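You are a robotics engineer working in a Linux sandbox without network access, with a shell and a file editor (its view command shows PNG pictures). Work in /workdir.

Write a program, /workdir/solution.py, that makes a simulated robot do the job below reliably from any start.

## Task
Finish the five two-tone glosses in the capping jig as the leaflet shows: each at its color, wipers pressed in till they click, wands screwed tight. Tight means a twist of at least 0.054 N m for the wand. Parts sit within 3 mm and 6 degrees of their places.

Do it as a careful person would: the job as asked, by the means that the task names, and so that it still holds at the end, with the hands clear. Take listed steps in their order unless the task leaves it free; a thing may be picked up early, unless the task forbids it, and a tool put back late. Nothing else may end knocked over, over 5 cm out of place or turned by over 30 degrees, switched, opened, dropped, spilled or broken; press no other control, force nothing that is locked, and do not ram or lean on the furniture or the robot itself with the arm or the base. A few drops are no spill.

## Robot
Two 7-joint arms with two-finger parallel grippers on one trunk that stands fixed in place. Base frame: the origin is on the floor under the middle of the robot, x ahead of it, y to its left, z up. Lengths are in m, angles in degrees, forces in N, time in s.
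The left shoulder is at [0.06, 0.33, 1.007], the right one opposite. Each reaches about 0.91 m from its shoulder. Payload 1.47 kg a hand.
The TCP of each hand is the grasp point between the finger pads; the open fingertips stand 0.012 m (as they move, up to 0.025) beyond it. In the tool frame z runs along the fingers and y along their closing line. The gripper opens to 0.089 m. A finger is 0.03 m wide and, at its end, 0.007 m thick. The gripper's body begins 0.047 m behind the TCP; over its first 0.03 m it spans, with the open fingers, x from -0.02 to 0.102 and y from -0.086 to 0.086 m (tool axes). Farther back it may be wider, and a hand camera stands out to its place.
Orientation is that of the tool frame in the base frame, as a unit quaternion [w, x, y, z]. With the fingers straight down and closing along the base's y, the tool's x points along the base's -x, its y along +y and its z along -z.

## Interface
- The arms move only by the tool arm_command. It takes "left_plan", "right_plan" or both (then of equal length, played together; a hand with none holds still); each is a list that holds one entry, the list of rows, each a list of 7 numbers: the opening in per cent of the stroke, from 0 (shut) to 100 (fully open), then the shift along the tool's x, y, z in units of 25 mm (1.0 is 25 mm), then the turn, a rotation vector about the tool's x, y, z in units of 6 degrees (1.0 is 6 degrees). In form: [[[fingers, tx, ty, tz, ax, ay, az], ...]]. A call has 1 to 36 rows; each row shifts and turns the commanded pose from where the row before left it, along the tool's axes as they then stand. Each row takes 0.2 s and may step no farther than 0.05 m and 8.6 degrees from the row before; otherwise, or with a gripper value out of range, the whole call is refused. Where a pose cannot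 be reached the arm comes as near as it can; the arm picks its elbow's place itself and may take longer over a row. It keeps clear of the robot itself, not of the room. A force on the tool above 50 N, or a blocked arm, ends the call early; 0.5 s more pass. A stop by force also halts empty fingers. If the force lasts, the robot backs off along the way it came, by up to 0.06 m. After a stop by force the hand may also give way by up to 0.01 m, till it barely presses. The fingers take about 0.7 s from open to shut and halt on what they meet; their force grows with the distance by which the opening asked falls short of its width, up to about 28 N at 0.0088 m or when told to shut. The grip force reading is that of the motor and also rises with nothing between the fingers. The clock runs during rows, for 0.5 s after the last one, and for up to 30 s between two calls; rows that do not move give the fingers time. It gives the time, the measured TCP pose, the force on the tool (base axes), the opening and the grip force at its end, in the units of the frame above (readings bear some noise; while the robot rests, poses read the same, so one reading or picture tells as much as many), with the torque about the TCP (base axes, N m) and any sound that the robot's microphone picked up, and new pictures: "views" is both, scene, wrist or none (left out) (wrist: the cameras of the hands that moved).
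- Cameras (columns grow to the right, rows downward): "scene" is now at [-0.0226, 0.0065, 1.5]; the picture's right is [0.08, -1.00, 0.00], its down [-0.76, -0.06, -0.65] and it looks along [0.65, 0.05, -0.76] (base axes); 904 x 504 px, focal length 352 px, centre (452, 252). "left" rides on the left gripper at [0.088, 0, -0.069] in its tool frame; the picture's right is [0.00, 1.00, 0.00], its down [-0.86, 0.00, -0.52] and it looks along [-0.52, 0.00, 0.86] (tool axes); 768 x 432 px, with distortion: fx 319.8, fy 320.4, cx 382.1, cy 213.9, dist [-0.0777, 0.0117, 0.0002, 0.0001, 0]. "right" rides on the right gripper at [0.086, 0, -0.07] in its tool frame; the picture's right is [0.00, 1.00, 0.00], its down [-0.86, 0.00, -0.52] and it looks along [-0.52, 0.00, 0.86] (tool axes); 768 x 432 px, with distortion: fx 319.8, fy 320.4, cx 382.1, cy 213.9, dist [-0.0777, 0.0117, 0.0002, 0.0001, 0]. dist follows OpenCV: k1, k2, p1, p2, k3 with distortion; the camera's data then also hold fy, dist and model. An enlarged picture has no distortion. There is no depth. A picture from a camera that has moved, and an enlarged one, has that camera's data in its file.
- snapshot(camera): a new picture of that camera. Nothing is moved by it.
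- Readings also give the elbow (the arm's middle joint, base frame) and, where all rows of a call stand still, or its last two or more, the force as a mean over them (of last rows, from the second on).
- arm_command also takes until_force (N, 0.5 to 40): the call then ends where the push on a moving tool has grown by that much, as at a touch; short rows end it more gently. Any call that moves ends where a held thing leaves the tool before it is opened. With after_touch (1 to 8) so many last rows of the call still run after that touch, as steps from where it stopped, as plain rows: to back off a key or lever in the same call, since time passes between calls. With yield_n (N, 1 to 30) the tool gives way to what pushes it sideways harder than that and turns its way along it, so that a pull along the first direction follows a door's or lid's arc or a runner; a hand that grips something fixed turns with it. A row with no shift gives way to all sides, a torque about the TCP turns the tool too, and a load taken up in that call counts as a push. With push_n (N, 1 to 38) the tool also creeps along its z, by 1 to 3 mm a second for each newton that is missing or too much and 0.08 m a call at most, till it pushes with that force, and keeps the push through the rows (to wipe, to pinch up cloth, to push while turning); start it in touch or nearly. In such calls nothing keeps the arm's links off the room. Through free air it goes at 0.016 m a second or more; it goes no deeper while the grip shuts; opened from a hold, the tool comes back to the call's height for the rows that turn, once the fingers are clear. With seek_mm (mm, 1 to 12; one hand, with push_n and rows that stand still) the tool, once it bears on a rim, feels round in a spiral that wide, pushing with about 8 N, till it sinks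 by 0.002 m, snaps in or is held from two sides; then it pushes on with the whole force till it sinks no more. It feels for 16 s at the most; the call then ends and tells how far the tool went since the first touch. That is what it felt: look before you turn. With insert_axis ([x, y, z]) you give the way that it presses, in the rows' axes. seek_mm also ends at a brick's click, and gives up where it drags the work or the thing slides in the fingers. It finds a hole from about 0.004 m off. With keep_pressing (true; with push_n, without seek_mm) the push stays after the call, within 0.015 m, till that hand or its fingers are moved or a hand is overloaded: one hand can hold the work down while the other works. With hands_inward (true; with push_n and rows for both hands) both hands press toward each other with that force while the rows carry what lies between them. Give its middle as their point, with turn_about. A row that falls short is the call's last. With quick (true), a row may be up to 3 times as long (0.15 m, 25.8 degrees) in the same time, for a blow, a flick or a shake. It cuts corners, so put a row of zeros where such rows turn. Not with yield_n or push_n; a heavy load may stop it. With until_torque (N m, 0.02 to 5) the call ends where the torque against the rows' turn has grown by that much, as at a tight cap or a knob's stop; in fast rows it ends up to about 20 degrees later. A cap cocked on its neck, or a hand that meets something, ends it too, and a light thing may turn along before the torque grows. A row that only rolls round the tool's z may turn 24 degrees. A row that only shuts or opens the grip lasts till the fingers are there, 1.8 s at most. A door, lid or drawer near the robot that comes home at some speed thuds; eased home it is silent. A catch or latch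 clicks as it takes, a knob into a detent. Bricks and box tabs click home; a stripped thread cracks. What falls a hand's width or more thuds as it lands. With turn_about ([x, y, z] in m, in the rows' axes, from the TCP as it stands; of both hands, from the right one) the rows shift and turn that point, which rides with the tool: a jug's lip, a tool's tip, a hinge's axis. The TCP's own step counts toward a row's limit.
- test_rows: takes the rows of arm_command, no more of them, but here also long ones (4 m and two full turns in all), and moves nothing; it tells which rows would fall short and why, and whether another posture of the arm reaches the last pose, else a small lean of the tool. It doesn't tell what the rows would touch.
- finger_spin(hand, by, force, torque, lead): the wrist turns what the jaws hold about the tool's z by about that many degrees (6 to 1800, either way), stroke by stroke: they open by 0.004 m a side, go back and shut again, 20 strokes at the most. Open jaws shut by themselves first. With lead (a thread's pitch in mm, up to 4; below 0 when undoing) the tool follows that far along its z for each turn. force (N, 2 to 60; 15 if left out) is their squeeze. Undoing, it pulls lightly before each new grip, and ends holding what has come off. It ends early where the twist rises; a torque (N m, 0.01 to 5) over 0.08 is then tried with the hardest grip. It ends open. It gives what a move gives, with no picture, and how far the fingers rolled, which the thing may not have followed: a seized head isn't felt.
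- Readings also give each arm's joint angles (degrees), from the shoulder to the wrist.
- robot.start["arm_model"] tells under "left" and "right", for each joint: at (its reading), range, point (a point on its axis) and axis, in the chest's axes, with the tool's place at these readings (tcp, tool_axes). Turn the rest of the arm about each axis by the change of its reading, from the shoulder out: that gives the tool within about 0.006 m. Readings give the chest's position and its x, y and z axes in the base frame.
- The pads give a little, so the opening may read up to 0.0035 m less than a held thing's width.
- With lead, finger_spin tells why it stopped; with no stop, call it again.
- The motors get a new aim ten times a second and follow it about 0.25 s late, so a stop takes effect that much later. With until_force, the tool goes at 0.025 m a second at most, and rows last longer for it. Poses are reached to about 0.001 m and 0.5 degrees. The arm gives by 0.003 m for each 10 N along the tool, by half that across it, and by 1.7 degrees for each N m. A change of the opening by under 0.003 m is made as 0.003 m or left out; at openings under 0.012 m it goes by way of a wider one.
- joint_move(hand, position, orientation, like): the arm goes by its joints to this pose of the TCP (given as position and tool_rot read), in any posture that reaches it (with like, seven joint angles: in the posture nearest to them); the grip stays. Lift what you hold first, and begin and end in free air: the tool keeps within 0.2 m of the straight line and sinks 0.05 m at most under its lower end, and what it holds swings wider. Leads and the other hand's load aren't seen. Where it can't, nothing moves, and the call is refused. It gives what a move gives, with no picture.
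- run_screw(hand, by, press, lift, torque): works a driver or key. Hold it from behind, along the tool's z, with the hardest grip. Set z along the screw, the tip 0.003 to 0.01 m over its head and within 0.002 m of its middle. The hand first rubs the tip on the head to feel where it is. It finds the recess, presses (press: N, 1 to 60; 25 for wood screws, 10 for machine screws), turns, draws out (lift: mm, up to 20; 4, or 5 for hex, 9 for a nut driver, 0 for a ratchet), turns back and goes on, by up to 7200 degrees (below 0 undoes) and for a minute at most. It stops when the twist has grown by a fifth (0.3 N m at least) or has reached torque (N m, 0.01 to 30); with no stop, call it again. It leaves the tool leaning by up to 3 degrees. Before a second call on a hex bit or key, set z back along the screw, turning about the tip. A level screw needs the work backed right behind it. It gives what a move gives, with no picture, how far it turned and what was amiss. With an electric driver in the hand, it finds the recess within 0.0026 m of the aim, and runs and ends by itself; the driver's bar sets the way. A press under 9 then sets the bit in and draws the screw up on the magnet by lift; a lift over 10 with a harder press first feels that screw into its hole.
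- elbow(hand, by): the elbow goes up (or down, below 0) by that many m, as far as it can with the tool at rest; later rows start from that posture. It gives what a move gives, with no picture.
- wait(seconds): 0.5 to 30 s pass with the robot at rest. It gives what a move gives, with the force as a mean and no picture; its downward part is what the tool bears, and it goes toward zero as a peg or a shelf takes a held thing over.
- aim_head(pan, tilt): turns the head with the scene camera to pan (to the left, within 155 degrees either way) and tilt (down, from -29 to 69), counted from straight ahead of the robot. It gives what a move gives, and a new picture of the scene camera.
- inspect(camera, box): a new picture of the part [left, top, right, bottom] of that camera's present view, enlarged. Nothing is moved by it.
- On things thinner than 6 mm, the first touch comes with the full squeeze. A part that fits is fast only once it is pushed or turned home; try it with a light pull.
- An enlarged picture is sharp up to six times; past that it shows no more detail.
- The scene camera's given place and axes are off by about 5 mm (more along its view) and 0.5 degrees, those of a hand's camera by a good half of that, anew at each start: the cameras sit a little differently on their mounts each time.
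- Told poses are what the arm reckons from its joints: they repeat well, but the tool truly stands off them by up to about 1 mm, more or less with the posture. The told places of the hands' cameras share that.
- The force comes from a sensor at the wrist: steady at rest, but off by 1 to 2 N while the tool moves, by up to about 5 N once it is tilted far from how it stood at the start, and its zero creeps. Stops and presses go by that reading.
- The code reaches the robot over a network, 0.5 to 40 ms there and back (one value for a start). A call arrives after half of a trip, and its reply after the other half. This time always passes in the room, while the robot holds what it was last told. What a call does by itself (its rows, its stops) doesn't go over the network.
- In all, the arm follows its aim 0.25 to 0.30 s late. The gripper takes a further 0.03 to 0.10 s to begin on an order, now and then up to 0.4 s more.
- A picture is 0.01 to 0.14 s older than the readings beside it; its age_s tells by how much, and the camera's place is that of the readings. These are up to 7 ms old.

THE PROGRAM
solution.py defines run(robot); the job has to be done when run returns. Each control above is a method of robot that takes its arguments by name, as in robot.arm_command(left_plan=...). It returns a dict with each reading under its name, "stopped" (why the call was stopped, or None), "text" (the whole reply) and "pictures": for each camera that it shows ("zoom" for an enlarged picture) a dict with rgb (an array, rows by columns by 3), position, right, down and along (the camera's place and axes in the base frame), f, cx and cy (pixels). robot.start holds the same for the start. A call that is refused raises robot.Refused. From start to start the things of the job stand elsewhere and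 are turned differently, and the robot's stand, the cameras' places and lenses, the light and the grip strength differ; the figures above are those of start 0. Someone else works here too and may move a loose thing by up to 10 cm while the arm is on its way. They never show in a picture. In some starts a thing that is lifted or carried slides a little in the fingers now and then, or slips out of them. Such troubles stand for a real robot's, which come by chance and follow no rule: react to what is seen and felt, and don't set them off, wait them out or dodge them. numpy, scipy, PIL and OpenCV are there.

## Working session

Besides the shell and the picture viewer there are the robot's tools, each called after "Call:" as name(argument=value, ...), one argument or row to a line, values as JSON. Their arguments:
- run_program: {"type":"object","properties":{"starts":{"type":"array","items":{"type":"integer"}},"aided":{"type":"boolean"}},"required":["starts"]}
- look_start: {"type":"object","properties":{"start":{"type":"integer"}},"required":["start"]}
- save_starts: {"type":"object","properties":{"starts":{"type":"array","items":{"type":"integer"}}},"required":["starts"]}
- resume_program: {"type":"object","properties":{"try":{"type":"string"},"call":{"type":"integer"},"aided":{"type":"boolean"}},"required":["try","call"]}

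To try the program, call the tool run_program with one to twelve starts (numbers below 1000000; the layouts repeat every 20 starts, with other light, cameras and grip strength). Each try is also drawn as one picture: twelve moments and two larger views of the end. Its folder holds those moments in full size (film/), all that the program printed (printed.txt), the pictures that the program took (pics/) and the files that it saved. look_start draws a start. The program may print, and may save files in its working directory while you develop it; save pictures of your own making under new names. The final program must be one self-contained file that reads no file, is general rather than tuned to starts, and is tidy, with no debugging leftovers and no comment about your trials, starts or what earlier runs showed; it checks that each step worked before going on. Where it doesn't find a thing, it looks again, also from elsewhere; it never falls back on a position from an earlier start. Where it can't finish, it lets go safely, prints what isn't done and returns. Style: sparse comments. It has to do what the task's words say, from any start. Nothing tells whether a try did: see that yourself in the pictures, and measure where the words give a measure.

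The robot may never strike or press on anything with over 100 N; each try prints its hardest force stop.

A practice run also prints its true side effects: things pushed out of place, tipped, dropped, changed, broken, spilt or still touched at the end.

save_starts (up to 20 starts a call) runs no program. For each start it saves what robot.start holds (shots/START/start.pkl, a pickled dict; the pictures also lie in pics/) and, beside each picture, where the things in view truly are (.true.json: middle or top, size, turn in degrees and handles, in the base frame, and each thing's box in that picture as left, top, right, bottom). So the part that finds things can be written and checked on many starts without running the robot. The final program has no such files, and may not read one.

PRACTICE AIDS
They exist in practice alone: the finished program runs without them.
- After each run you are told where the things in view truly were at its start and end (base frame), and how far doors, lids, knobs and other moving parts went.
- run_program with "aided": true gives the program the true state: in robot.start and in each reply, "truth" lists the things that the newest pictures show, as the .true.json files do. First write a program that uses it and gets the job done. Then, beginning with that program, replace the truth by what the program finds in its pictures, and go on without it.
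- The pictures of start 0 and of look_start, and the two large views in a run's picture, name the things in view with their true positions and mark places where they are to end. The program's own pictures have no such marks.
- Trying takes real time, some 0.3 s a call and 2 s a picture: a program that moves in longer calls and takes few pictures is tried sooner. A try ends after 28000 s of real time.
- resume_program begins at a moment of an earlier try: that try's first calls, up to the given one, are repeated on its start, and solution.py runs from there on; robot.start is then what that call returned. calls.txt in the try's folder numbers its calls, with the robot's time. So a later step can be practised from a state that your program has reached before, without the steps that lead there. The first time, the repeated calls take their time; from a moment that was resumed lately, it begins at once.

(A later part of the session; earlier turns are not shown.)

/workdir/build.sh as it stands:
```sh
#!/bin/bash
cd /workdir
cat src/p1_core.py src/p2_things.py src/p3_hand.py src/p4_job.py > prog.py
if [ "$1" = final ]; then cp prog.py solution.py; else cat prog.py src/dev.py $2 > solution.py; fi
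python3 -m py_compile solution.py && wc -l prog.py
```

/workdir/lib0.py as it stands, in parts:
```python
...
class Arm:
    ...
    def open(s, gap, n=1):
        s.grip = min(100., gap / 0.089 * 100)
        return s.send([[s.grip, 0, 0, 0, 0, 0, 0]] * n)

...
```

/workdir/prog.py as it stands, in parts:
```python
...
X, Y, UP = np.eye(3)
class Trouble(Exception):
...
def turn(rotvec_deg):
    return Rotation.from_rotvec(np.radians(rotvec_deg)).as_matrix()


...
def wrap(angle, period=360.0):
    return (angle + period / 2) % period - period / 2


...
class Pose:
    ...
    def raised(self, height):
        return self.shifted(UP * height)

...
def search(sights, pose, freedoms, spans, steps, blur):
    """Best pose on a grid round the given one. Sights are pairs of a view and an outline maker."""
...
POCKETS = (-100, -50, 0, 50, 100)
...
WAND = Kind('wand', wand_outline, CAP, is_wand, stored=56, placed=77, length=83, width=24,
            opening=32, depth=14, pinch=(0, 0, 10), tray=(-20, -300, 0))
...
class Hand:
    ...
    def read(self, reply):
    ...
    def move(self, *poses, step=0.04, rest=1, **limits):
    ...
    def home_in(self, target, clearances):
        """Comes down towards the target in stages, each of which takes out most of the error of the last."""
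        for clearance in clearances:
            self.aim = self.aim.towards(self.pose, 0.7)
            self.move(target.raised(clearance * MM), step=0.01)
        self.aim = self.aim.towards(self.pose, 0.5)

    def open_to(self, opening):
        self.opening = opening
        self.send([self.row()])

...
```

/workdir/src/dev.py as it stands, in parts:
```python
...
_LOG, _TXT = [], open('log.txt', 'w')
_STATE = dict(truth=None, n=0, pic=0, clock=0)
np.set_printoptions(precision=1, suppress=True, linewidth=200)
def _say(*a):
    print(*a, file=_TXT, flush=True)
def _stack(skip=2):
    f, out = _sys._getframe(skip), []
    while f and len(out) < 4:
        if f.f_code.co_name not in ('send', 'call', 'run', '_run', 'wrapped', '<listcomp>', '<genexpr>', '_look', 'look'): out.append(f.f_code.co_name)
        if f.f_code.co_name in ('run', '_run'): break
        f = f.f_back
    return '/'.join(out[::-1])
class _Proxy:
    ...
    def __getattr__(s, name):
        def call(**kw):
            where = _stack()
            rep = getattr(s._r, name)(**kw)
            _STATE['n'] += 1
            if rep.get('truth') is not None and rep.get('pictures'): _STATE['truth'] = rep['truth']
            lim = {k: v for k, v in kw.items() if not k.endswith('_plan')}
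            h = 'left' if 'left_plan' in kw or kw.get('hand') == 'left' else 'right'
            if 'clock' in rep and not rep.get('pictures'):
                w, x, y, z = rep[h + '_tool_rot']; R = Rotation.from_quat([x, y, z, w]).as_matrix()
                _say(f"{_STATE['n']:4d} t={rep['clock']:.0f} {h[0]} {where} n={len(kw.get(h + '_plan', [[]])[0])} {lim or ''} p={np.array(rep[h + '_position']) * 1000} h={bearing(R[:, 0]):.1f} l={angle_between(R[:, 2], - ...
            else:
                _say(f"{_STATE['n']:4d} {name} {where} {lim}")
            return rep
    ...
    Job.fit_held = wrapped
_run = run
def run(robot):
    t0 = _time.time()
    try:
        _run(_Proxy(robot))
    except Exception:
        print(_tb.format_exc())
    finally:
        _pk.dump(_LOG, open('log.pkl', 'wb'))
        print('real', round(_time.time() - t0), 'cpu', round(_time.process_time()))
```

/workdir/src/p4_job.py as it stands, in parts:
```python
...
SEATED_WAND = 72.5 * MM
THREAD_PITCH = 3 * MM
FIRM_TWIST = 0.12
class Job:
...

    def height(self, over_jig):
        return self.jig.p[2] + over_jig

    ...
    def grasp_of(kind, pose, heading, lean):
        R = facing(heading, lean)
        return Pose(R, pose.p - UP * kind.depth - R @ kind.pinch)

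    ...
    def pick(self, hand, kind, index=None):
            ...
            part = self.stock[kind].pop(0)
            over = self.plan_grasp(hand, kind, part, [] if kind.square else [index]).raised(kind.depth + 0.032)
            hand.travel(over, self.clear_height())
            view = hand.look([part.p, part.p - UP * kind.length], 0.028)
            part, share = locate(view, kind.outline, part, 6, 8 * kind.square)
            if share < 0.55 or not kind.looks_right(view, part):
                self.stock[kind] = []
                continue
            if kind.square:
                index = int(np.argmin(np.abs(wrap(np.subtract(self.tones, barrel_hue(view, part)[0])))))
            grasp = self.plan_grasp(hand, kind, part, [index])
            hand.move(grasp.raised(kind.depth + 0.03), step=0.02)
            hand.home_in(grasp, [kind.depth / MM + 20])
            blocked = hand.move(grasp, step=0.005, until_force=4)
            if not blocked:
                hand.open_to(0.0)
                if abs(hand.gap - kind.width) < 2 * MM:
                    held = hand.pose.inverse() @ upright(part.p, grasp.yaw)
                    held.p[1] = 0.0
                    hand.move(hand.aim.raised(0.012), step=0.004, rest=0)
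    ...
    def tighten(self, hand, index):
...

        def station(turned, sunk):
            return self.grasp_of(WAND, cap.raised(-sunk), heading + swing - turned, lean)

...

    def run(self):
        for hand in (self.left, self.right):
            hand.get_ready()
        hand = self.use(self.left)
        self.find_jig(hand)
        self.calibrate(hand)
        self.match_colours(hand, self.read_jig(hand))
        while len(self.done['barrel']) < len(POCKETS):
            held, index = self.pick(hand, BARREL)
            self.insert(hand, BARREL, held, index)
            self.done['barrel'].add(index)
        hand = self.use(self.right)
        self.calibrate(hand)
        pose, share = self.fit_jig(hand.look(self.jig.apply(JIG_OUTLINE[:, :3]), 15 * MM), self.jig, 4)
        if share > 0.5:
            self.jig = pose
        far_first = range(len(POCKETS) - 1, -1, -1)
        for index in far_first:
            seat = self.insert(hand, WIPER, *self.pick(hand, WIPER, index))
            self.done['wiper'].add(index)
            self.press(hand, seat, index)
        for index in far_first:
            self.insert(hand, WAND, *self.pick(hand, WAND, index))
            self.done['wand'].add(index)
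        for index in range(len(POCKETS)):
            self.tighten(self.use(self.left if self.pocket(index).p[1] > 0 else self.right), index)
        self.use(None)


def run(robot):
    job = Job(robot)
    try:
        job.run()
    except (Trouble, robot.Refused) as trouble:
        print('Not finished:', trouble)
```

```bash
cd /workdir && for s in 6 13 7 3; do echo == $s; grep -E "HELD" runs/014_start$s/log.txt | cut -c12-120 | tr -s ' '; done
```

```text
== 6
 barrel was=[ 0.2 0. -9.2] change=[-0.4 -0. 0.4] turn=[-0. 0.4 0. ]
 barrel was=[-0.2 0. -8.8] change=[-0.5 -0.1 0.2] turn=[ 0. 0.4 -0. ]
 barrel was=[ 0.2 0. -9. ] change=[-0.5 -0. 1.7] turn=[-0. 0.3 0. ]
 barrel was=[ 0.2 0. -9.1] change=[-0.4 -0.1 0.1] turn=[0. 0.4 0. ]
 barrel was=[-0.4 0. -8.8] change=[-0.3 0. 1.6] turn=[0. 0.4 0. ]
 wiper was=[-3.9 0. 18.3] change=[ 0.7 0. -0.9] turn=[-0. -0. 0.]
 wiper was=[-3.8 0. 18.1] change=[-0.5 -0. 0.1] turn=[-0. -0.5 0. ]
 wiper was=[-3.3 0. 17.8] change=[-1.9 -0. 1.1] turn=[-0. -2. 0.]
 wiper was=[-4.8 0. 18. ] change=[ 0. -0. 0.3] turn=[-0. -0.8 0. ]
 wiper was=[-4.3 0. 18. ] change=[-0.3 -0. 0.2] turn=[ 0. -0.5 -0. ]
 wand was=[ 7.9 0. -1.7] change=[ 0.2 -0. -0.9] turn=[-0. 0.1 0. ]
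 wand was=[ 5.4 0. -2.8] change=[ 0.4 -0. -0.1] turn=[-0. 0.1 0. ]
 wand was=[ 4.1 0. -3.2] change=[-0. 0.1 0. ] turn=[ 0. 0.3 -0. ]
 wand was=[ 2.5 0. -4.2] change=[ 0.3 0. -0. ] turn=[-0. 0.3 0. ]
 wand was=[ 1.1 0. -4.3] change=[ 0.1 -0. -0.2] turn=[-0. -0. 0.]
== 13
 barrel was=[ 2.1 0. -8.5] change=[0.1 0.1 0.3] turn=[-0. 0.2 -0. ]
 barrel was=[ 5.9 0. -8. ] change=[-0.3 0. 0.3] turn=[-0. 0.2 0. ]
 barrel was=[ 1.5 0. -8.6] change=[-0.2 0. 0.1] turn=[-0. 0.3 0. ]
 barrel was=[ 1.3 0. -8.5] change=[-0. 0.1 -0. ] turn=[-0. 0.1 -0. ]
 barrel was=[ 8.1 0. -7.5] change=[ 0.2 -0. 0.7] turn=[-0. 0.2 -0. ]
 barrel was=[ 4. 0. -8.2] change=[-0.5 0. 0. ] turn=[-0. 0.2 0. ]
 wiper was=[-3.3 0. 17.9] change=[-0.6 0. 0.3] turn=[ 0. -0.1 -0. ]
 wiper was=[-4.1 0. 17.9] change=[-0.8 0. 0.5] turn=[-0. -1.6 0. ]
 wiper was=[-3.7 0. 18. ] change=[-2. -0. 1.7] turn=[ 0. -2.1 -0. ]
 wiper was=[-2.9 0. 18.3] change=[-1. 0. 0.7] turn=[-0. -0.5 0. ]
 wiper was=[-4. 0. 17.3] change=[-0.9 0. 1.2] turn=[ 0. -0.3 -0. ]
 wand was=[ 8.1 0. -1.8] change=[ 0. 0. -0.1] turn=[-0. 0.3 0. ]
 wand was=[ 6.7 0. -2. ] change=[-0.3 0. 0. ] turn=[-0. 0.1 0. ]
 wand was=[ 5.3 0. -2.9] change=[-0.5 0. 0.4] turn=[ 0. 0.1 -0. ]
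 wand was=[ 4.1 0. -3.3] change=[-0.3 0.1 0.3] turn=[ 0. 0.3 -0. ]
 wand was=[ 2.4 0. -3.1] change=[-0. 0.1 0.4] turn=[-0. 0.2 -0. ]
== 7
 barrel was=[ 0.1 0. -8.7] change=[-1. -0.1 0.7] turn=[-0. 0.4 0. ]
 barrel was=[-0.9 -0.1 -8. ] change=[-0.1 -0.1 0.1] turn=[0. 0.1 0. ]
 barrel was=[-1.1 -0.2 -7.9] change=[ 0.1 -0.1 -0.1] turn=[ 0. -0. -0.]
 barrel was=[ 0. 0. -9.4] change=[-0.9 0.1 0.7] turn=[-0. 0.4 0. ]
 barrel was=[-0.5 0. -9.3] change=[-1.1 0.1 0.7] turn=[-0. 0.5 -0. ]
 barrel was=[ 0.3 0. -9. ] change=[-1.2 -0.1 3.3] turn=[ 0. 0.5 -0. ]
 barrel was=[-0.1 0. -8.7] change=[-1.3 0. 2.5] turn=[-0. 0.4 -0. ]
 wiper was=[-3.7 0. 17.3] change=[-1.2 -0. 0.9] turn=[-0. -2. -0.]
 wiper was=[-4.8 -0. 18.2] change=[-0.4 -0. 0.5] turn=[-0. 0.1 -0. ]
 wiper was=[-5.2 -0.1 18.7] change=[ 0.3 0. -0.3] turn=[ 0. 0.1 -0. ]
 wiper was=[-3.4 0. 18.4] change=[-0.3 0. -0.1] turn=[ 0. -0.6 -0. ]
 wiper was=[-3.4 0. 18.5] change=[-0.3 0. 0.5] turn=[-0. -0.8 0. ]
 wiper was=[-4. 0. 18.4] change=[ 0. 0. -0.1] turn=[ 0. -0.5 0. ]
 wiper was=[-3.8 0. 17.3] change=[ 1.1 -0.1 -1.1] turn=[-0. -0.2 0. ]
 wand was=[ 0. 0. -4.4] change=[ 0.3 -0. -0.5] turn=[0. 0.1 0. ]
 wand was=[ 0. 0. -4.2] change=[-0.2 0.1 -0.3] turn=[-0. 0. 0.]
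 wand was=[-0.1 0. -3.8] change=[-0.2 0. -0.3] turn=[0. 0. 0.]
 wand was=[-0.1 0. -4.1] change=[ 0.1 0.1 -0.4] turn=[-0. 0.1 -0. ]
 wand was=[-0. 0. -3.4] change=[ 0. -0.1 -0.7] turn=[-0. 0.2 0. ]
== 3
 barrel was=[ 0.8 0. -9.2] change=[-0. 0.1 -0.1] turn=[-0. 0.1 0. ]
 barrel was=[ 4.9 0. -9.3] change=[ 0.4 -0. 0.1] turn=[-0. 0.1 -0. ]
 barrel was=[-0.3 0. -9. ] change=[0.2 0. 2.3] turn=[-0. 0.1 -0. ]
 barrel was=[ 7.7 0. -7.4] change=[ 0.8 0.1 -0.1] turn=[-0. -0.4 0. ]
 barrel was=[ 1.6 0. -8.8] change=[ 0.3 0.1 -0.3] turn=[ 0. 0. -0.]
 wiper was=[-3.7 0. 18.4] change=[-1.3 -0. 0.9] turn=[-0. -0.5 0. ]
 wiper was=[-3.7 0. 17.8] change=[-0. -0. -0.5] turn=[ 0. 0. -0.]
 wiper was=[-4.1 0. 17.8] change=[-1.3 -0. 1.1] turn=[ 0. -0.6 -0. ]
 wiper was=[-3.4 0. 18. ] change=[-0.5 -0. -0.1] turn=[-0. -0. 0.]
 wiper was=[-3.6 0. 18.4] change=[-3. -0. -0.2] turn=[0. 0.6 0. ]
 wand was=[ 4.7 0. -3.2] change=[-0.5 -0.1 0.2] turn=[ 0. 0.4 -0. ]
 wand was=[ 3.3 0. -3.4] change=[-0.5 0. 0.3] turn=[-0. 0.2 0. ]
 wand was=[ 1.4 0. -3.9] change=[ 0.2 -0. 0.5] turn=[ 0. -0.2 -0. ]
 wand was=[ 0.6 0. -3.4] change=[ 0.2 -0. -0. ] turn=[ 0. -0.1 0. ]
 wand was=[-0.5 0. -3.6] change=[ 0. 0.1 -0.1] turn=[-0. -0.2 0. ]
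```

View /workdir/runs/014_start13/film.png

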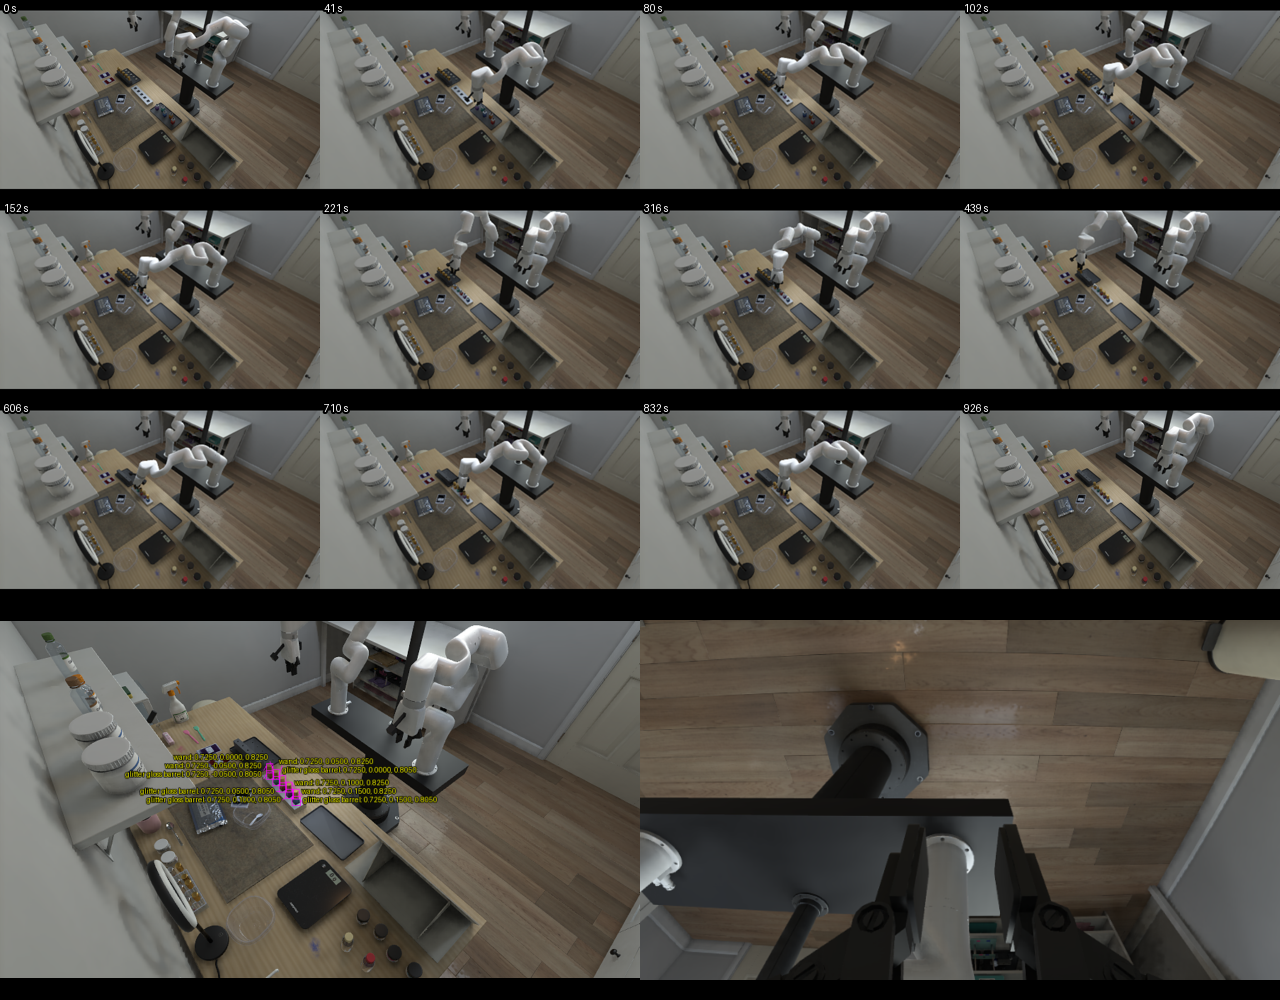

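```bash
cd /workdir && grep -E "pick/(open_to|locate)|pick/move n=. \{|survey|insert/open_to|insert/move.*until" runs/014_start13/log.txt | head -52 | cut -c1-200 | sed 's/stopped in row \([0-9]*\).*/STOP\1/; s/gf=.*Tz=[-0-9.]*//; s/tilt=0.0 //'
```

```text
  19 t=31 l match_colours/survey/open_to n=1  p=[602.5  49.3 875. ] h=0.0 l=30.9 gap=88.8    
  20 t=35 l match_colours/survey/travel/move n=18  p=[ 714.6  329.9 1060.3] h=-0.1 l=12.3 gap=88.8    
  21 inspect match_colours/survey {'camera': 'left', 'box': [187, 104, 550, 308]}
       fit match_colours/survey/find_parts/locate barrel_outline p=[678.  391.1 834.6] yaw=11.3 share=0.90 moved=[-0.2 -0.1  0. ] err=[-0.   0.1 -0.4] dyaw=0.3 truetilt=0
       fit match_colours/survey/find_parts/locate barrel_outline p=[704.6 346.4 834.6] yaw=-4.5 share=0.84 moved=[-0.1  0.3  0. ] err=[-0.4 -0.6 -0.4] dyaw=0.5 truetilt=0
       fit match_colours/survey/find_parts/locate barrel_outline p=[699.4 438.7 834.6] yaw=3.6 share=0.80 moved=[0.2 0.  0. ] err=[ 0.4 -0.3 -0.4] dyaw=0.6 truetilt=0
       fit match_colours/survey/find_parts/locate barrel_outline p=[709.8 254.4 834.6] yaw=-0.8 share=0.85 moved=[0.1 0.2 0. ] err=[-0.2 -0.6 -0.4] dyaw=0.2 truetilt=0
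       fit match_colours/survey/find_parts/locate barrel_outline p=[683.2 299.1 834.6] yaw=7.4 share=0.86 moved=[-0.  -0.1  0. ] err=[ 0.2 -0.9 -0.4] dyaw=0.4 truetilt=0
  22 t=38 l match_colours/survey/open_to n=1  p=[ 714.6  329.8 1060.2] h=-0.1 l=12.3 gap=31.3    
       fit pick/locate barrel_outline p=[709.8 255.  834.6] yaw=-0.5 share=0.87 moved=[-0.1 -0.1  0. ] err=[-0.2  0.  -0.4] dyaw=0.5 truetilt=0
  27 t=46 l pick/move n=9 {'until_force': 4} p=[708.  255.4 825.6] h=-0.7 l=8.2 gap=31.3    
  28 t=47 l pick/open_to n=1  p=[708.9 254.9 825.9] h=-0.7 l=8.2 gap=24.0    
  35 t=58 l insert/move n=11 {'until_force': 4} p=[724.2  99.5 832.4] h=-0.2 l=7.7 gap=24.0  STOP11
  36 t=59 l insert/open_to n=1  p=[724.2  99.5 832.3] h=-0.2 l=7.7 gap=31.3    
       fit pick/locate barrel_outline p=[683.3 299.3 834.6] yaw=7.3 share=0.88 moved=[0.2 0.2 0. ] err=[ 0.3 -0.7 -0.4] dyaw=0.3 truetilt=0
  41 t=67 l pick/move n=9 {'until_force': 4} p=[680.2 299.2 825.1] h=7.0 l=17.7 gap=31.3    
  42 t=68 l pick/open_to n=1  p=[680.2 299.1 825.2] h=7.0 l=17.7 gap=24.0    
  49 t=80 l insert/move n=11 {'until_force': 4} p=[722.4  -0.4 831.3] h=-0.5 l=17.6 gap=24.0    
  50 t=82 l insert/open_to n=1  p=[722.   -0.4 829.4] h=-0.5 l=17.5 gap=31.3    
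       fit pick/locate barrel_outline p=[704.6 346.7 834.6] yaw=-4.4 share=0.88 moved=[-0.   0.3  0. ] err=[-0.4 -0.3 -0.4] dyaw=0.6 truetilt=0
  55 t=90 l pick/move n=9 {'until_force': 4} p=[703.8 346.5 825.8] h=-4.4 l=5.1 gap=31.3    
  56 t=91 l pick/open_to n=1  p=[703.8 346.6 825.9] h=-4.4 l=5.1 gap=24.0    
  63 t=101 l insert/move n=11 {'until_force': 4} p=[724.9 149.2 854.1] h=-0.1 l=4.6 gap=24.0  STOP4
  70 t=111 l insert/move n=11 {'until_force': 4} p=[724.8 149.5 832.1] h=-0.1 l=4.6 gap=24.0  STOP11
  71 t=112 l insert/open_to n=1  p=[724.7 149.6 831.9] h=-0.1 l=4.6 gap=31.3    
       fit pick/locate barrel_outline p=[677.8 391.3 834.6] yaw=11.3 share=0.90 moved=[-0.2  0.2  0. ] err=[-0.2  0.3 -0.4] dyaw=0.3 truetilt=0
  76 t=121 l pick/move n=9 {'until_force': 4} p=[673.7 390.1 824. ] h=11.5 l=25.3 gap=31.3    
  77 t=122 l pick/open_to n=1  p=[673.8 390.4 824.4] h=11.7 l=25.4 gap=24.0    
  84 t=134 l insert/move n=11 {'until_force': 4} p=[720.1 -50.1 830.4] h=0.5 l=25.4 gap=24.0    
  85 t=135 l insert/open_to n=1  p=[719.5 -50.4 828.4] h=0.5 l=25.4 gap=31.3    
       fit pick/locate barrel_outline p=[699.6 438.5 834.6] yaw=3.4 share=0.89 moved=[ 0.2 -0.2  0. ] err=[ 0.6 -0.5 -0.4] dyaw=0.4 truetilt=0
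  90 t=145 l pick/move n=9 {'until_force': 4} p=[697.4 438.1 825.4] h=3.2 l=13.0 gap=31.3    
  91 t=146 l pick/open_to n=1  p=[697.5 438.2 825.7] h=3.2 l=13.0 gap=24.0    
  98 t=158 l insert/move n=11 {'until_force': 4} p=[723.7  49.9 831.5] h=0.0 l=13.0 gap=24.0    
  99 t=159 l insert/open_to n=1  p=[723.7  50.1 829.6] h=0.0 l=13.0 gap=31.3    
 110 t=178 r pick/survey/open_to n=1  p=[634.2  49.3 848.8] h=0.0 l=31.0 gap=88.8    
 111 t=182 r pick/survey/travel/move n=16  p=[ 664.5 -249.3  960.1] h=0.0 l=12.2 gap=88.8    
 112 inspect pick/survey {'camera': 'right', 'box': [155, 105, 573, 340]}
       fit pick/survey/find_parts/locate wiper_outline p=[ 644.9 -305.9  781. ] yaw=-0.0 share=0.68 moved=[0.4 0.2 0. ] err=[0.9 1.1 1. ] dyaw=-3.0 truetilt=0
       fit pick/survey/find_parts/locate wiper_outline p=[ 646.9 -351.7  781. ] yaw=-0.0 share=0.72 moved=[0.4 0.4 0. ] err=[0.9 1.3 1. ] dyaw=-3.0 truetilt=0
       fit pick/survey/find_parts/locate wiper_outline p=[ 638.4 -168.4  781. ] yaw=-0.0 share=0.72 moved=[ 0.4 -0.2  0. ] err=[0.4 0.6 1. ] dyaw=-3.0 truetilt=0
       fit pick/survey/find_parts/locate wiper_outline p=[ 642.8 -260.1  781. ] yaw=-0.0 share=0.72 moved=[0.7 0.1 0. ] err=[0.8 0.9 1. ] dyaw=-3.0 truetilt=0
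       fit pick/survey/find_parts/locate wiper_outline p=[ 640.6 -214.2  781. ] yaw=-0.0 share=0.69 moved=[ 0.6 -0.1  0. ] err=[0.6 0.8 1. ] dyaw=-3.0 truetilt=0
 113 t=184 r pick/survey/open_to n=1  p=[ 664.5 -249.3  960.1] h=0.0 l=12.2 gap=26.5    
       fit pick/locate wiper_outline p=[ 638.1 -167.8  781. ] yaw=-0.0 share=0.99 moved=[ 0.4 -0.2  0. ] err=[0.1 1.2 1. ] dyaw=-3.0 truetilt=0
 118 t=190 r pick/move n=6 {'until_force': 4} p=[ 631.3 -170.1  797.7] h=15.8 l=34.1 gap=26.5    
 119 t=192 r pick/open_to n=1  p=[ 631.3 -170.2  797.7] h=15.6 l=33.8 gap=16.5    
 126 t=202 r insert/move n=6 {'until_force': 4} p=[719.3 146.8 867.5] h=35.7 l=34.3 gap=16.5    
 127 t=203 r insert/open_to n=1  p=[719.4 147.  866.1] h=35.8 l=33.7 gap=26.7    
 134 t=217 r pick/open_to n=1  p=[721.  148.6 891.2] h=35.8 l=33.6 gap=27.3    
       fit pick/locate wiper_outline p=[ 640.3 -213.7  781. ] yaw=-0.0 share=0.88 moved=[ 0.4 -0.2  0. ] err=[0.3 1.3 1. ] dyaw=-3.0 truetilt=0
 139 t=224 r pick/move n=6 {'until_force': 4} p=[ 636.3 -214.5  799. ] h=11.6 l=26.0 gap=27.3    
```

```bash
cd /workdir && python3 - <<'E'
import re,glob
for s in (6,13,7,3):
    print('==',s)
    out=[]
    for l in open(f'runs/014_start{s}/log.txt'):
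        if 'tighten' not in l: continue
        if 'inspect' in l:
            if out: print(' '.join(out))
            out=[]
        m=re.search(r'h=([-0-9.]+).*F=(\[.*?\]) Tz=([-0-9.]+)',l)
        if not m: continue
        if 'until_torque' in l: out.append('|'+('S' if 'stopped' in l else '')+m[1][:-2]+':'+m[3])
        elif 'tighten/move n=2 ' in l: out.append(m[3])
    print(' '.join(out))
E
grep -c snap runs/014_*/log.txt; grep -h HEARD runs/014_*/log.txt | sed 's/.*HEARD//' | sort | uniq -c
```

```text
== 6
|-96:0.0 |-96:0.01 |-96:0.02 |S-64:-0.05 0.02 0.02 0.1 0.1 0.11 0.11 0.11 0.25
|-92:0.03 |-92:0.02 |-91:0.02 |S-61:-0.06 0.02 0.09 0.09 0.11 0.1 0.11 0.12 0.22
|-87:0.03 |-87:0.04 |-87:0.04 |S-49:-0.03 0.03 0.07 0.08 0.09 0.09 0.12 0.12 0.12 0.12 0.12 0.19
|-82:0.04 |-82:0.04 |-82:0.03 |S-47:-0.05 0.03 0.04 0.1 0.12 0.11 0.12 0.12 0.13 0.23
|-78:0.04 |-78:0.05 |-78:0.05 |S-45:-0.04 0.04 0.09 0.12 0.13 0.13 0.13 0.13 0.17
== 13
|-22:-0.01 |-22:-0.04 |-22:0.0 |-22:-0.02 |-21:0.0 |S-5:-0.08 -0.01 0.0 0.05 0.06 0.08 0.08 0.09 0.1 0.09 0.34
|S-71:0.04 0.03 0.03 0.04 0.04 0.03 0.04 0.06 0.07 0.05 0.04 0.05 0.05 0.05 0.05 0.05 0.06 0.05 0.06 0.05 0.06 |-71:0.04 |-71:0.04 |-71:0.03 |-72:0.03 |S-32:-0.1 0.0 0.01 0.09
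|-67:0.02 |S-45:0.02 0.02 0.02 0.02 0.01 0.0 0.02 0.03 0.02 0.03 0.03 0.03 0.03 0.04 0.05 0.04 0.04 0.05 0.04 0.04 0.04 |S17:-0.02 -0.02 -0.01 -0.01 -0.01 -0.02 -0.01 -0.01 -0.02 -0.02 -0.01 0.0 0.0 -0.02 -0.02 -0.01 0.0 0.0 -0.01 0.0 0.0 |S12:-0.02 -0.02 -0.02 -0.02 -0.01 0.0 -0.01 -0.01 -0.01 -0.01 -0.01 -0.01 -0.02 0.0 -0.01 0.0 0.0 0.0 0.01 -0.01 -0.01 |-67:0.05 |S-49:0.01 0.02 0.01 0.02 0.03 0.03 0.01 0.04 0.04 0.03 0.03 0.03 0.03 0.05 0.04 0.04 0.04 0.04 0.04 0.04 0.05 |S-14:-0.08 -0.01 0.03 0.08 0.07 0.09 0.11
|-64:0.02 |-63:0.03 |-63:0.01 |-64:0.02 |-63:0.02 |S-51:0.01 0.02 0.07 0.11 0.1 0.11 0.12
|-60:0.01 |-60:0.02 |-60:0.02 |-60:0.03 |-60:0.01 |S-45:-0.05 0.02 0.03 0.09 0.1 0.12 0.11 0.11 0.13 0.27
== 7
|-48:0.02 |-49:0.0 |-49:0.01 |S-16:-0.02 -0.01 0.05 0.09 0.09 0.08 0.07 0.15
|-43:-0.01 |-43:0.0 |-43:-0.01 |S-10:-0.05 -0.01 0.0 0.07 0.07 0.07 0.08 0.08 0.09 0.17
|-39:0.0 |-39:0.0 |-39:-0.01 |S-6:-0.07 0.0 -0.01 0.07 0.08 0.08 0.08 0.08 0.24
|-105:-0.01 |-105:0.0 |-105:0.01 |S-72:-0.06 -0.01 0.0 0.08 0.08 0.09 0.09 0.09 0.21
|-100:0.0 |-101:0.02 |-101:0.01 |S-67:-0.07 0.0 0.0 0.08 0.08 0.09 0.08 0.08 0.2
== 3
|-49:0.01 |-49:0.01 |-49:0.02 |S-15:-0.06 0.01 0.01 0.08 0.09 0.09 0.1 0.11 0.1 0.22
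|-45:0.02 |-45:0.02 |-45:0.03 |S-14:-0.06 0.01 0.02 0.1 0.1 0.1 0.11 0.28
|-16:0.02 |-17:0.03 |-17:0.01 |-17:0.0 |-16:0.01 |S-1:-0.06 0.0 0.01 0.08 0.08 0.09 0.09 0.09 0.09 0.3
|-94:0.0 |-94:0.01 |-94:0.0 |S-60:0.01 0.01 0.05 0.07 0.08 0.09 0.1 0.1 0.09 0.27
|-90:0.02 |-90:0.01 |-90:0.02 |S-55:-0.06 0.02 0.03 0.07 0.08 0.09 0.1 0.09 0.09 0.22
runs/014_start13/log.txt:6
runs/014_start3/log.txt:6
runs/014_start6/log.txt:6
runs/014_start7/log.txt:6
     20  snap 
```

```bash
cd /workdir && ls v pics | head -40; grep -E "insert/move.*until" runs/014_start*/log.txt | sed 's/stopped in row \([0-9]*\).*/STOP\1/; s/gf=.*F=/F=/; s/runs.014_start//; s/.log.txt://; s/insert.move//; s/{.until_force.: 4}//' | cut -c1-130 | tr -s ' ' | awk 'NR<=34'; grep -E "press/move.*until_force.: (23|32)" runs/014_start*/log.txt | sed 's/stopped in row \([0-9]*\).*as/STOP\1/; s/runs.014_start//; s/.log.txt://; s/press.move//' | cut -c1-170 | tr -s ' '
```

```text
pics:

v:
a.png
left.png
m0.png
m10.png
13 35 t=58 l n=11 p=[724.2 99.5 832.4] h=-0.2 l=7.7 gap=24.0 F=[0.6, 0.5, 0.7] Tz=0.0 STOP11
13 49 t=80 l n=11 p=[722.4 -0.4 831.3] h=-0.5 l=17.6 gap=24.0 F=[-0.3, 1.4, 2.9] Tz=-0.01 
13 63 t=101 l n=11 p=[724.9 149.2 854.1] h=-0.1 l=4.6 gap=24.0 F=[-0.3, 0.3, -0.4] Tz=0.01 STOP4
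13 70 t=111 l n=11 p=[724.8 149.5 832.1] h=-0.1 l=4.6 gap=24.0 F=[-0.4, 0.6, 0.7] Tz=0.01 STOP11
13 84 t=134 l n=11 p=[720.1 -50.1 830.4] h=0.5 l=25.4 gap=24.0 F=[-0.4, 0.8, 2.4] Tz=-0.02 
13 98 t=158 l n=11 p=[723.7 49.9 831.5] h=0.0 l=13.0 gap=24.0 F=[-1.1, 0.6, 2.5] Tz=0.0 
13 126 t=202 r n=6 p=[719.3 146.8 867.5] h=35.7 l=34.3 gap=16.5 F=[-0.3, 0.5, 2.9] Tz=-0.03 
13 147 t=236 r n=6 p=[721.5 99. 867.9] h=33.3 l=27.4 gap=16.7 F=[-0.1, 0.6, 0.0] Tz=-0.03 
13 168 t=270 r n=6 p=[723.5 51. 869. ] h=30.0 l=22.0 gap=17.3 F=[-0.2, 0.1, 0.4] Tz=0.0 
13 189 t=304 r n=5 p=[722.8 -0.3 868.2] h=26.3 l=20.3 gap=17.3 F=[-0.2, 0.2, 0.2] Tz=-0.02 
13 210 t=338 r n=6 p=[723. -50.1 867.7] h=22.9 l=20.3 gap=16.7 F=[0.2, 0.5, 0.0] Tz=-0.01 
13 240 t=386 r n=21 p=[721. 147.9 865.7] h=36.3 l=35.7 gap=23.5 F=[0.1, 0.5, 1.8] Tz=-0.02 
13 254 t=410 r n=21 p=[721.5 98.5 866.9] h=33.2 l=28.6 gap=23.5 F=[-0.2, 0.3, 2.0] Tz=-0.03 
13 268 t=434 r n=22 p=[722.4 49.7 867.5] h=29.7 l=21.7 gap=24.0 F=[-0.4, 0.0, 3.2] Tz=-0.01 
13 282 t=458 r n=22 p=[722.9 0.2 867.7] h=26.5 l=16.9 gap=24.0 F=[-0.5, -0.2, 1.3] Tz=0.01 
13 296 t=481 r n=21 p=[723.5 -48.8 868.4] h=23.0 l=11.6 gap=24.0 F=[-0.1, -0.2, 1.0] Tz=0.01 
3 35 t=57 l n=11 p=[674.4 50. 830.8] h=0.4 l=1.9 gap=24.0 F=[-0.1, -0.2, 0.5] Tz=0.0 STOP11
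3 49 t=80 l n=11 p=[671.7 -50. 829.9] h=0.0 l=14.6 gap=24.0 F=[-0.1, 0.4, 0.5] Tz=-0.02 STOP11
3 63 t=101 l n=11 p=[674.8 100.2 833.7] h=-0.3 l=0.2 gap=24.0 F=[0.0, 0.1, 0.7] Tz=0.0 STOP11
3 77 t=125 l n=11 p=[ 670.1 -100.6 830.2] h=-0.3 l=22.3 gap=24.0 F=[-1.4, 1.1, 2.8] Tz=-0.03 
3 91 t=148 l n=11 p=[674.2 0.5 830.9] h=0.1 l=7.1 gap=24.0 F=[-0.2, -0.9, 0.1] Tz=0.0 STOP11
3 119 t=191 r n=5 p=[673.9 99.1 868.6] h=34.6 l=20.7 gap=16.7 F=[0.5, 0.0, -0.4] Tz=0.02 
3 140 t=224 r n=5 p=[673.7 48.7 866.8] h=31.6 l=20.2 gap=17.2 F=[0.3, -0.3, 2.4] Tz=0.02 
3 161 t=257 r n=6 p=[674.1 -0.2 867.6] h=27.9 l=20.7 gap=17.2 F=[-0.1, 0.2, 0.1] Tz=0.0 
3 182 t=291 r n=6 p=[673.3 -50.7 866.7] h=24.6 l=20.1 gap=17.2 F=[0.4, -0.2, 0.3] Tz=0.03 
3 203 t=324 r n=6 p=[ 676.5 -100.3 867.3] h=20.6 l=19.2 gap=16.7 F=[0.1, 0.1, -0.3] Tz=0.02 
3 227 t=363 r n=21 p=[673.7 99. 866.6] h=35.3 l=18.3 gap=23.5 F=[0.6, -1.0, -0.2] Tz=0.03 
3 241 t=386 r n=21 p=[673.3 49. 867.1] h=31.6 l=12.9 gap=24.0 F=[1.2, 0.0, 0.5] Tz=0.01 
3 255 t=410 r n=21 p=[674.5 0.1 867. ] h=28.1 l=7.5 gap=24.0 F=[-0.3, -0.4, 2.6] Tz=0.03 
3 269 t=433 r n=22 p=[675.5 -49.8 867.4] h=24.4 l=3.6 gap=24.0 F=[-0.1, -0.5, 0.2] Tz=0.01 STOP22
3 283 t=456 r n=21 p=[676.1 -99.6 867. ] h=20.9 l=0.3 gap=23.5 F=[0.2, -0.3, 0.3] Tz=0.01 STOP21
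6 35 t=56 l n=11 p=[625. 199.1 831. ] h=-0.3 l=0.3 gap=23.9 F=[0.2, 0.2, 0.2] Tz=0.02 STOP11
6 49 t=78 l n=11 p=[624.9 99.3 831.2] h=-0.2 l=0.5 gap=23.9 F=[-0.9, 0.5, 3.1] Tz=0.02 
6 63 t=100 l n=11 p=[625.3 249.5 832.7] h=-0.3 l=0.2 gap=23.9 F=[0.3, -0.4, 0.1] Tz=0.02 STOP11
13 132 t=214 r n=34 {'until_force': 23} p=[723.8 148.9 872.6] h=35.8 l=34.7 gap=9.2 gf=0.5 F=[-0.6, 0.4, 2.7] Tz=-0.05 STOP29 HEARD snap 
13 153 t=248 r n=34 {'until_force': 23} p=[726.9 102.8 873. ] h=32.5 l=27.5 gap=9.7 gf=0.2 F=[-1.4, -0.5, 2.6] Tz=-0.01 STOP27 HEARD snap 
13 174 t=282 r n=34 {'until_force': 23} p=[730.4 54.1 872.3] h=29.4 l=19.4 gap=10.0 gf=0.5 F=[-0.2, -0.4, 2.4] Tz=0.01 STOP26 HEARD snap 
13 195 t=316 r n=34 {'until_force': 23} p=[731.8 4.3 871.4] h=26.5 l=14.2 gap=10.0 gf=0.1 F=[-0.3, -0.1, 3.1] Tz=0.01 STOP27 HEARD snap 
13 216 t=349 r n=34 {'until_force': 23} p=[732.8 -45.6 870.6] h=23.0 l=9.5 gap=10.0 gf=0.1 F=[-0.7, 0.3, 2.7] Tz=-0.01 STOP24 HEARD snap 
3 125 t=203 r n=34 {'until_force': 23} p=[680.3 104.2 870.7] h=34.5 l=15.5 gap=9.7 gf=0.1 F=[0.0, -0.5, 2.4] Tz=0.02 STOP27 HEARD snap 
3 146 t=236 r n=34 {'until_force': 23} p=[683.4 55.1 869.8] h=31.4 l=9.4 gap=9.7 gf=0.2 F=[-0.1, 0.0, 2.3] Tz=0.0 STOP24 HEARD snap 
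3 167 t=269 r n=34 {'until_force': 23} p=[681.9 4.3 868.8] h=28.3 l=3.8 gap=9.9 gf=0.0 F=[-0.1, -0.4, 1.3] Tz=0.01 STOP22 HEARD snap 
3 188 t=302 r n=34 {'until_force': 23} p=[681. -47. 868.5] h=24.6 l=3.2 gap=9.7 gf=0.1 F=[-0.1, -0.2, 2.2] Tz=0.01 STOP23 HEARD snap 
3 209 t=335 r n=34 {'until_force': 23} p=[681.6 -97.6 868.4] h=20.5 l=3.0 gap=9.2 gf=0.0 F=[-0.3, -0.6, 2.3] Tz=0.01 STOP21 HEARD snap 
6 125 t=202 r n=34 {'until_force': 23} p=[624.7 251.1 872.7] h=45.5 l=31.7 gap=9.7 gf=0.0 F=[1.0, -0.6, 2.2] Tz=0.08 STOP28 HEARD snap 
6 146 t=236 r n=34 {'until_force': 23} p=[628.8 203.8 872.6] h=42.9 l=21.9 gap=9.2 gf=0.6 F=[-0.2, -0.9, 1.9] Tz=0.04 STOP27 HEARD snap 
6 167 t=269 r n=34 {'until_force': 23} p=[630.6 156.9 871. ] h=40.4 l=13.2 gap=10.5 gf=0.4 F=[0.3, 0.0, 1.7] Tz=0.01 STOP26 HEARD snap 
6 188 t=302 r n=34 {'until_force': 23} p=[632.6 106.4 869.7] h=37.2 l=6.3 gap=9.2 gf=0.0 F=[-0.2, 0.0, 1.6] Tz=0.0 STOP24 HEARD snap 
6 209 t=335 r n=34 {'until_force': 23} p=[631. 54.7 869.4] h=33.9 l=2.9 gap=9.2 gf=0.0 F=[-0.7, -0.1, 1.8] Tz=0.0 STOP21 HEARD snap 
7 153 t=226 r n=34 {'until_force': 23} p=[529.6 54.3 868.7] h=39.2 l=3.3 gap=9.7 gf=0.1 F=[0.1, 0.0, 2.2] Tz=0.0 STOP20 HEARD snap 
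7 174 t=257 r n=34 {'until_force': 23} p=[529.2 3.9 868.9] h=35.2 l=3.4 gap=9.7 gf=0.2 F=[0.2, 0.2, 2.2] Tz=-0.01 STOP19 HEARD snap 
7 195 t=289 r n=34 {'until_force': 23} p=[530.9 -46.3 868.7] h=31.1 l=3.1 gap=8.8 gf=0.1 F=[-0.2, -0.1, 2.5] Tz=0.01 STOP18 HEARD snap 
7 216 t=320 r n=34 {'until_force': 23} p=[530.7 -97.4 868.8] h=26.4 l=3.4 gap=9.2 gf=0.0 F=[0.2, 0.1, 2.2] Tz=-0.01 STOP17 HEARD snap 
7 237 t=351 r n=34 {'until_force': 23} p=[ 531.1 -147.2 868.7] h=21.4 l=2.9 gap=9.2 gf=0.1 F=[0.0, 0.1, 2.2] Tz=0.0 STOP16 HEARD snap 
```

```bash
cd /workdir && ls runs/014_start6/film | tail -5; python3 - <<'E'
import cv2,glob
f=sorted(glob.glob('runs/014_start6/film/*'))
for x in f[-4:]: print(x, cv2.imread(x).shape)
E
```

```text
07_319s.png
08_442s.png
09_616s.png
10_683s.png
11_770s.png
runs/014_start6/film/08_442s.png (400, 640, 3)
runs/014_start6/film/09_616s.png (400, 640, 3)
runs/014_start6/film/10_683s.png (400, 640, 3)
runs/014_start6/film/11_770s.png (400, 640, 3)
```

```bash
cd /workdir && python3 - <<'E'
import cv2,numpy as np
im=cv2.imread('runs/014_start6/film/11_770s.png')
a=cv2.resize(im[130:400,40:340],None,fx=3,fy=3,interpolation=cv2.INTER_CUBIC)
b=cv2.resize(im[125:215,340:440],None,fx=9,fy=9,interpolation=cv2.INTER_CUBIC)
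cv2.imwrite('v/a.png',np.hstack([a,b]))
E
```

```text
(no output)
```

View /workdir/v/a.png

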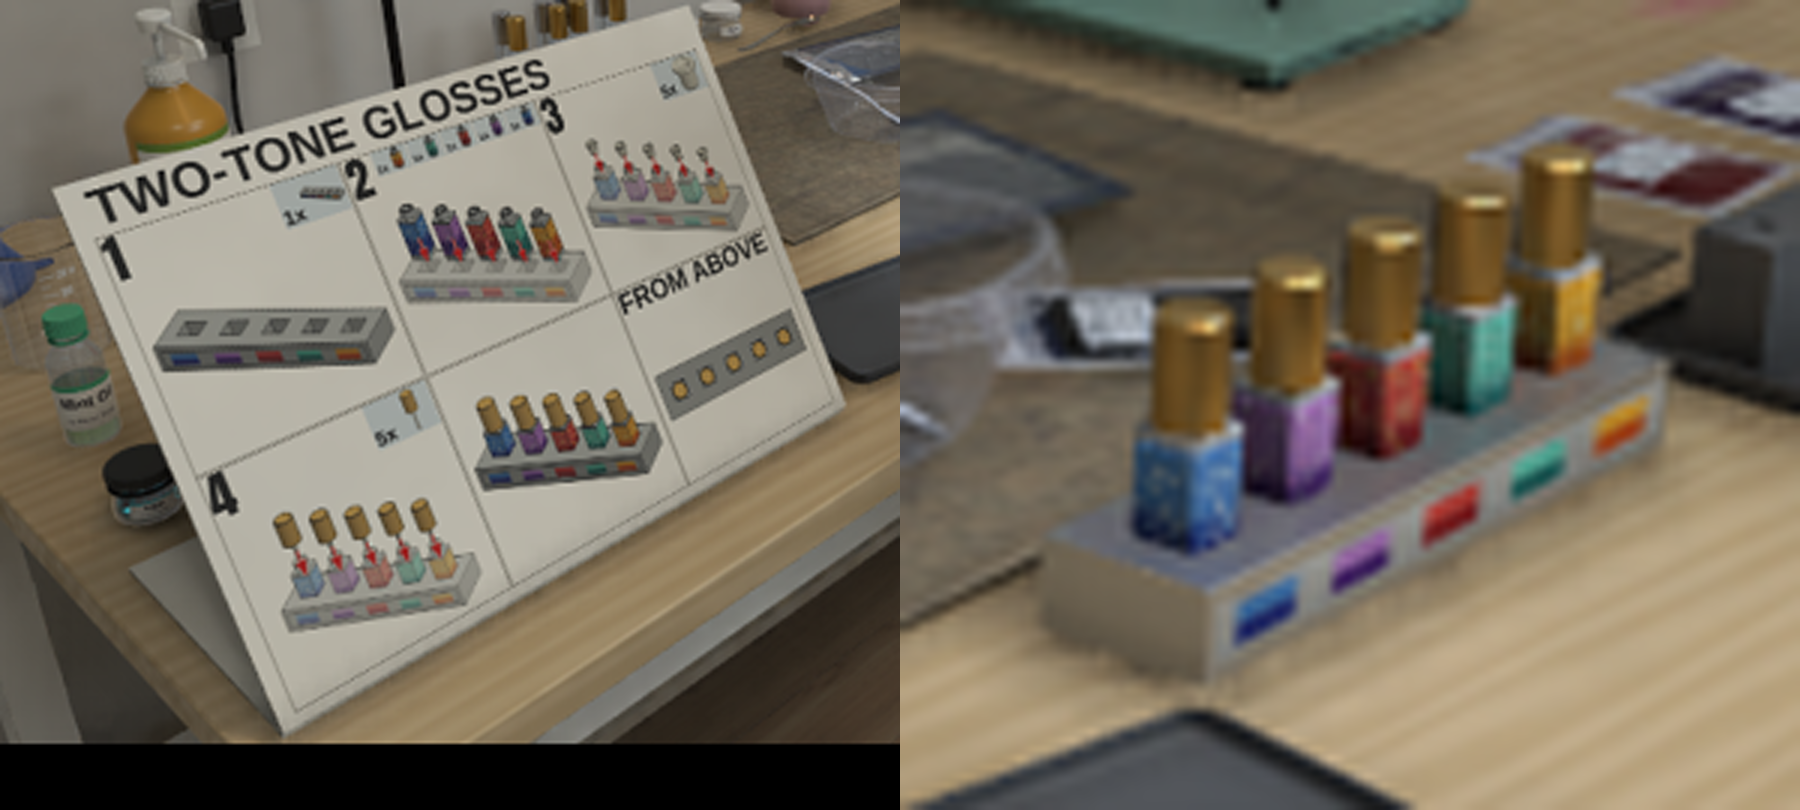

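```bash
cd /workdir && python3 - <<'E'
s=open('src/p4_job.py').read()
a=s.index("        def station(turned, sunk):")
b=s.index("    def run(self):")
s=s[:a]+'''        def station(angle, turned):
            sunk = min(THREAD_PITCH * turned / 360, WAND.placed - SEATED_WAND)
            return self.grasp_of(WAND, cap.raised(-sunk), heading + swing - angle, lean)

        def sweep(first, last):
            return np.linspace(first, last, math.ceil(abs(last - first) / 8) + 1)[1:]

        hand.move(station(0, 0).raised(0.045))
        hand.home_in(station(0, 0), [34])
        if hand.move(station(0, 0), step=0.005, until_force=4):
            raise Trouble('the fingers did not get round a cap')
        angle = turned = 0.0
        snug = False
        while index not in self.done['twist']:
            if turned > 1100:
                raise Trouble('a wand did not come tight')
            if angle > 2 * swing - 30:
                hand.move(*[station(a, turned) for a in sweep(angle, 0)])
                angle = 0.0
            unloaded = hand.torque[2]
            hand.open_to(0.0)
            if snug:
                snug = False
                for step in range(20):
                    hand.move(hand.aim.turned(turn(-1.5 * UP), cap.p))
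                    twist = hand.torque[2] - unloaded
                    if twist >= FIRM_TWIST:
                        self.done['twist'].add(index)
                    if twist >= FIRM_TWIST or (step > 6 and twist < 0.03):
                        break
            else:
                snug = hand.move(*[station(a, turned + a - angle) for a in sweep(angle, 2 * swing)], until_torque=0.05)
            loaded = hand.torque[2]
            hand.open_to(WAND.opening)
            snug = snug or loaded - hand.torque[2] > 0.035
            reached = wrap(heading - hand.pose.yaw) + swing
            angle, turned = reached, turned + max(reached - angle, 10)
        hand.move(hand.aim.raised(0.045), step=0.015, rest=0)

'''+s[b:]
s=s.replace("""            if kind.square:
                index = int(np.argmin(np.abs(wrap(np.subtract(self.tones, barrel_hue(view, part)[0])))))
""","""            if kind.square:
                tone = barrel_hue(view, part)[0]
                index = min(self.open_pockets('barrel'), key=lambda k: abs(wrap(self.tones[k] - tone)))
""")
s=s.replace("""    def height(self, over_jig):""","""    def open_pockets(self, step):
        return [index for index in range(len(POCKETS)) if index not in self.done[step]]

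    def height(self, over_jig):""")
open('src/p4_job.py','w').write(s)
d=open('src/dev.py').read()
d=d.replace("""            if rep.get('truth') is not None and rep.get('pictures'): _STATE['truth'] = rep['truth']
""","""            if rep.get('truth') is not None and rep.get('pictures'):
                _STATE['truth'] = rep['truth']
                for t in rep['truth']:
                    c = np.array(t['centre'])
                    if not any(n == t['name'] and np.abs(c - o).max() < 0.0025 for n, o in _SEEN):
                        _SEEN.append((t['name'], c))
                        if _STATE['n'] > 0: _say(f"       NEW {t['name']} {t['centre']} yaw={t['yaw']} tilt={t['tilt']}")
""")
d=d.replace("_STATE = dict(","_SEEN = []\n_STATE = dict(")
d=d.replace("_run = run\n","""_bh = barrel_hue
def barrel_hue(view, pose):
    out = _bh(view, pose)
    if 'is_barrel' not in _stack(): _say(f"       HUE {_stack()} {out[0]:.0f} {out[1]:.2f}")
    return out
if hasattr(Job, 'read_jig'):
    _rj = Job.read_jig
    def _read_jig(self, *a):
        out = _rj(self, *a); _say('       HUE labels', np.array(out)); return out
    Job.read_jig = _read_jig
_run = run
""")
d=d.replace("""    t0 = _time.time()
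""","""    t0 = _time.time()
    _SEEN.extend((t['name'], np.array(t['centre'])) for t in robot.start.get('truth') or [])
""")
open('src/dev.py','w').write(d)
E
./build.sh dev
```

```text
895 prog.py
```

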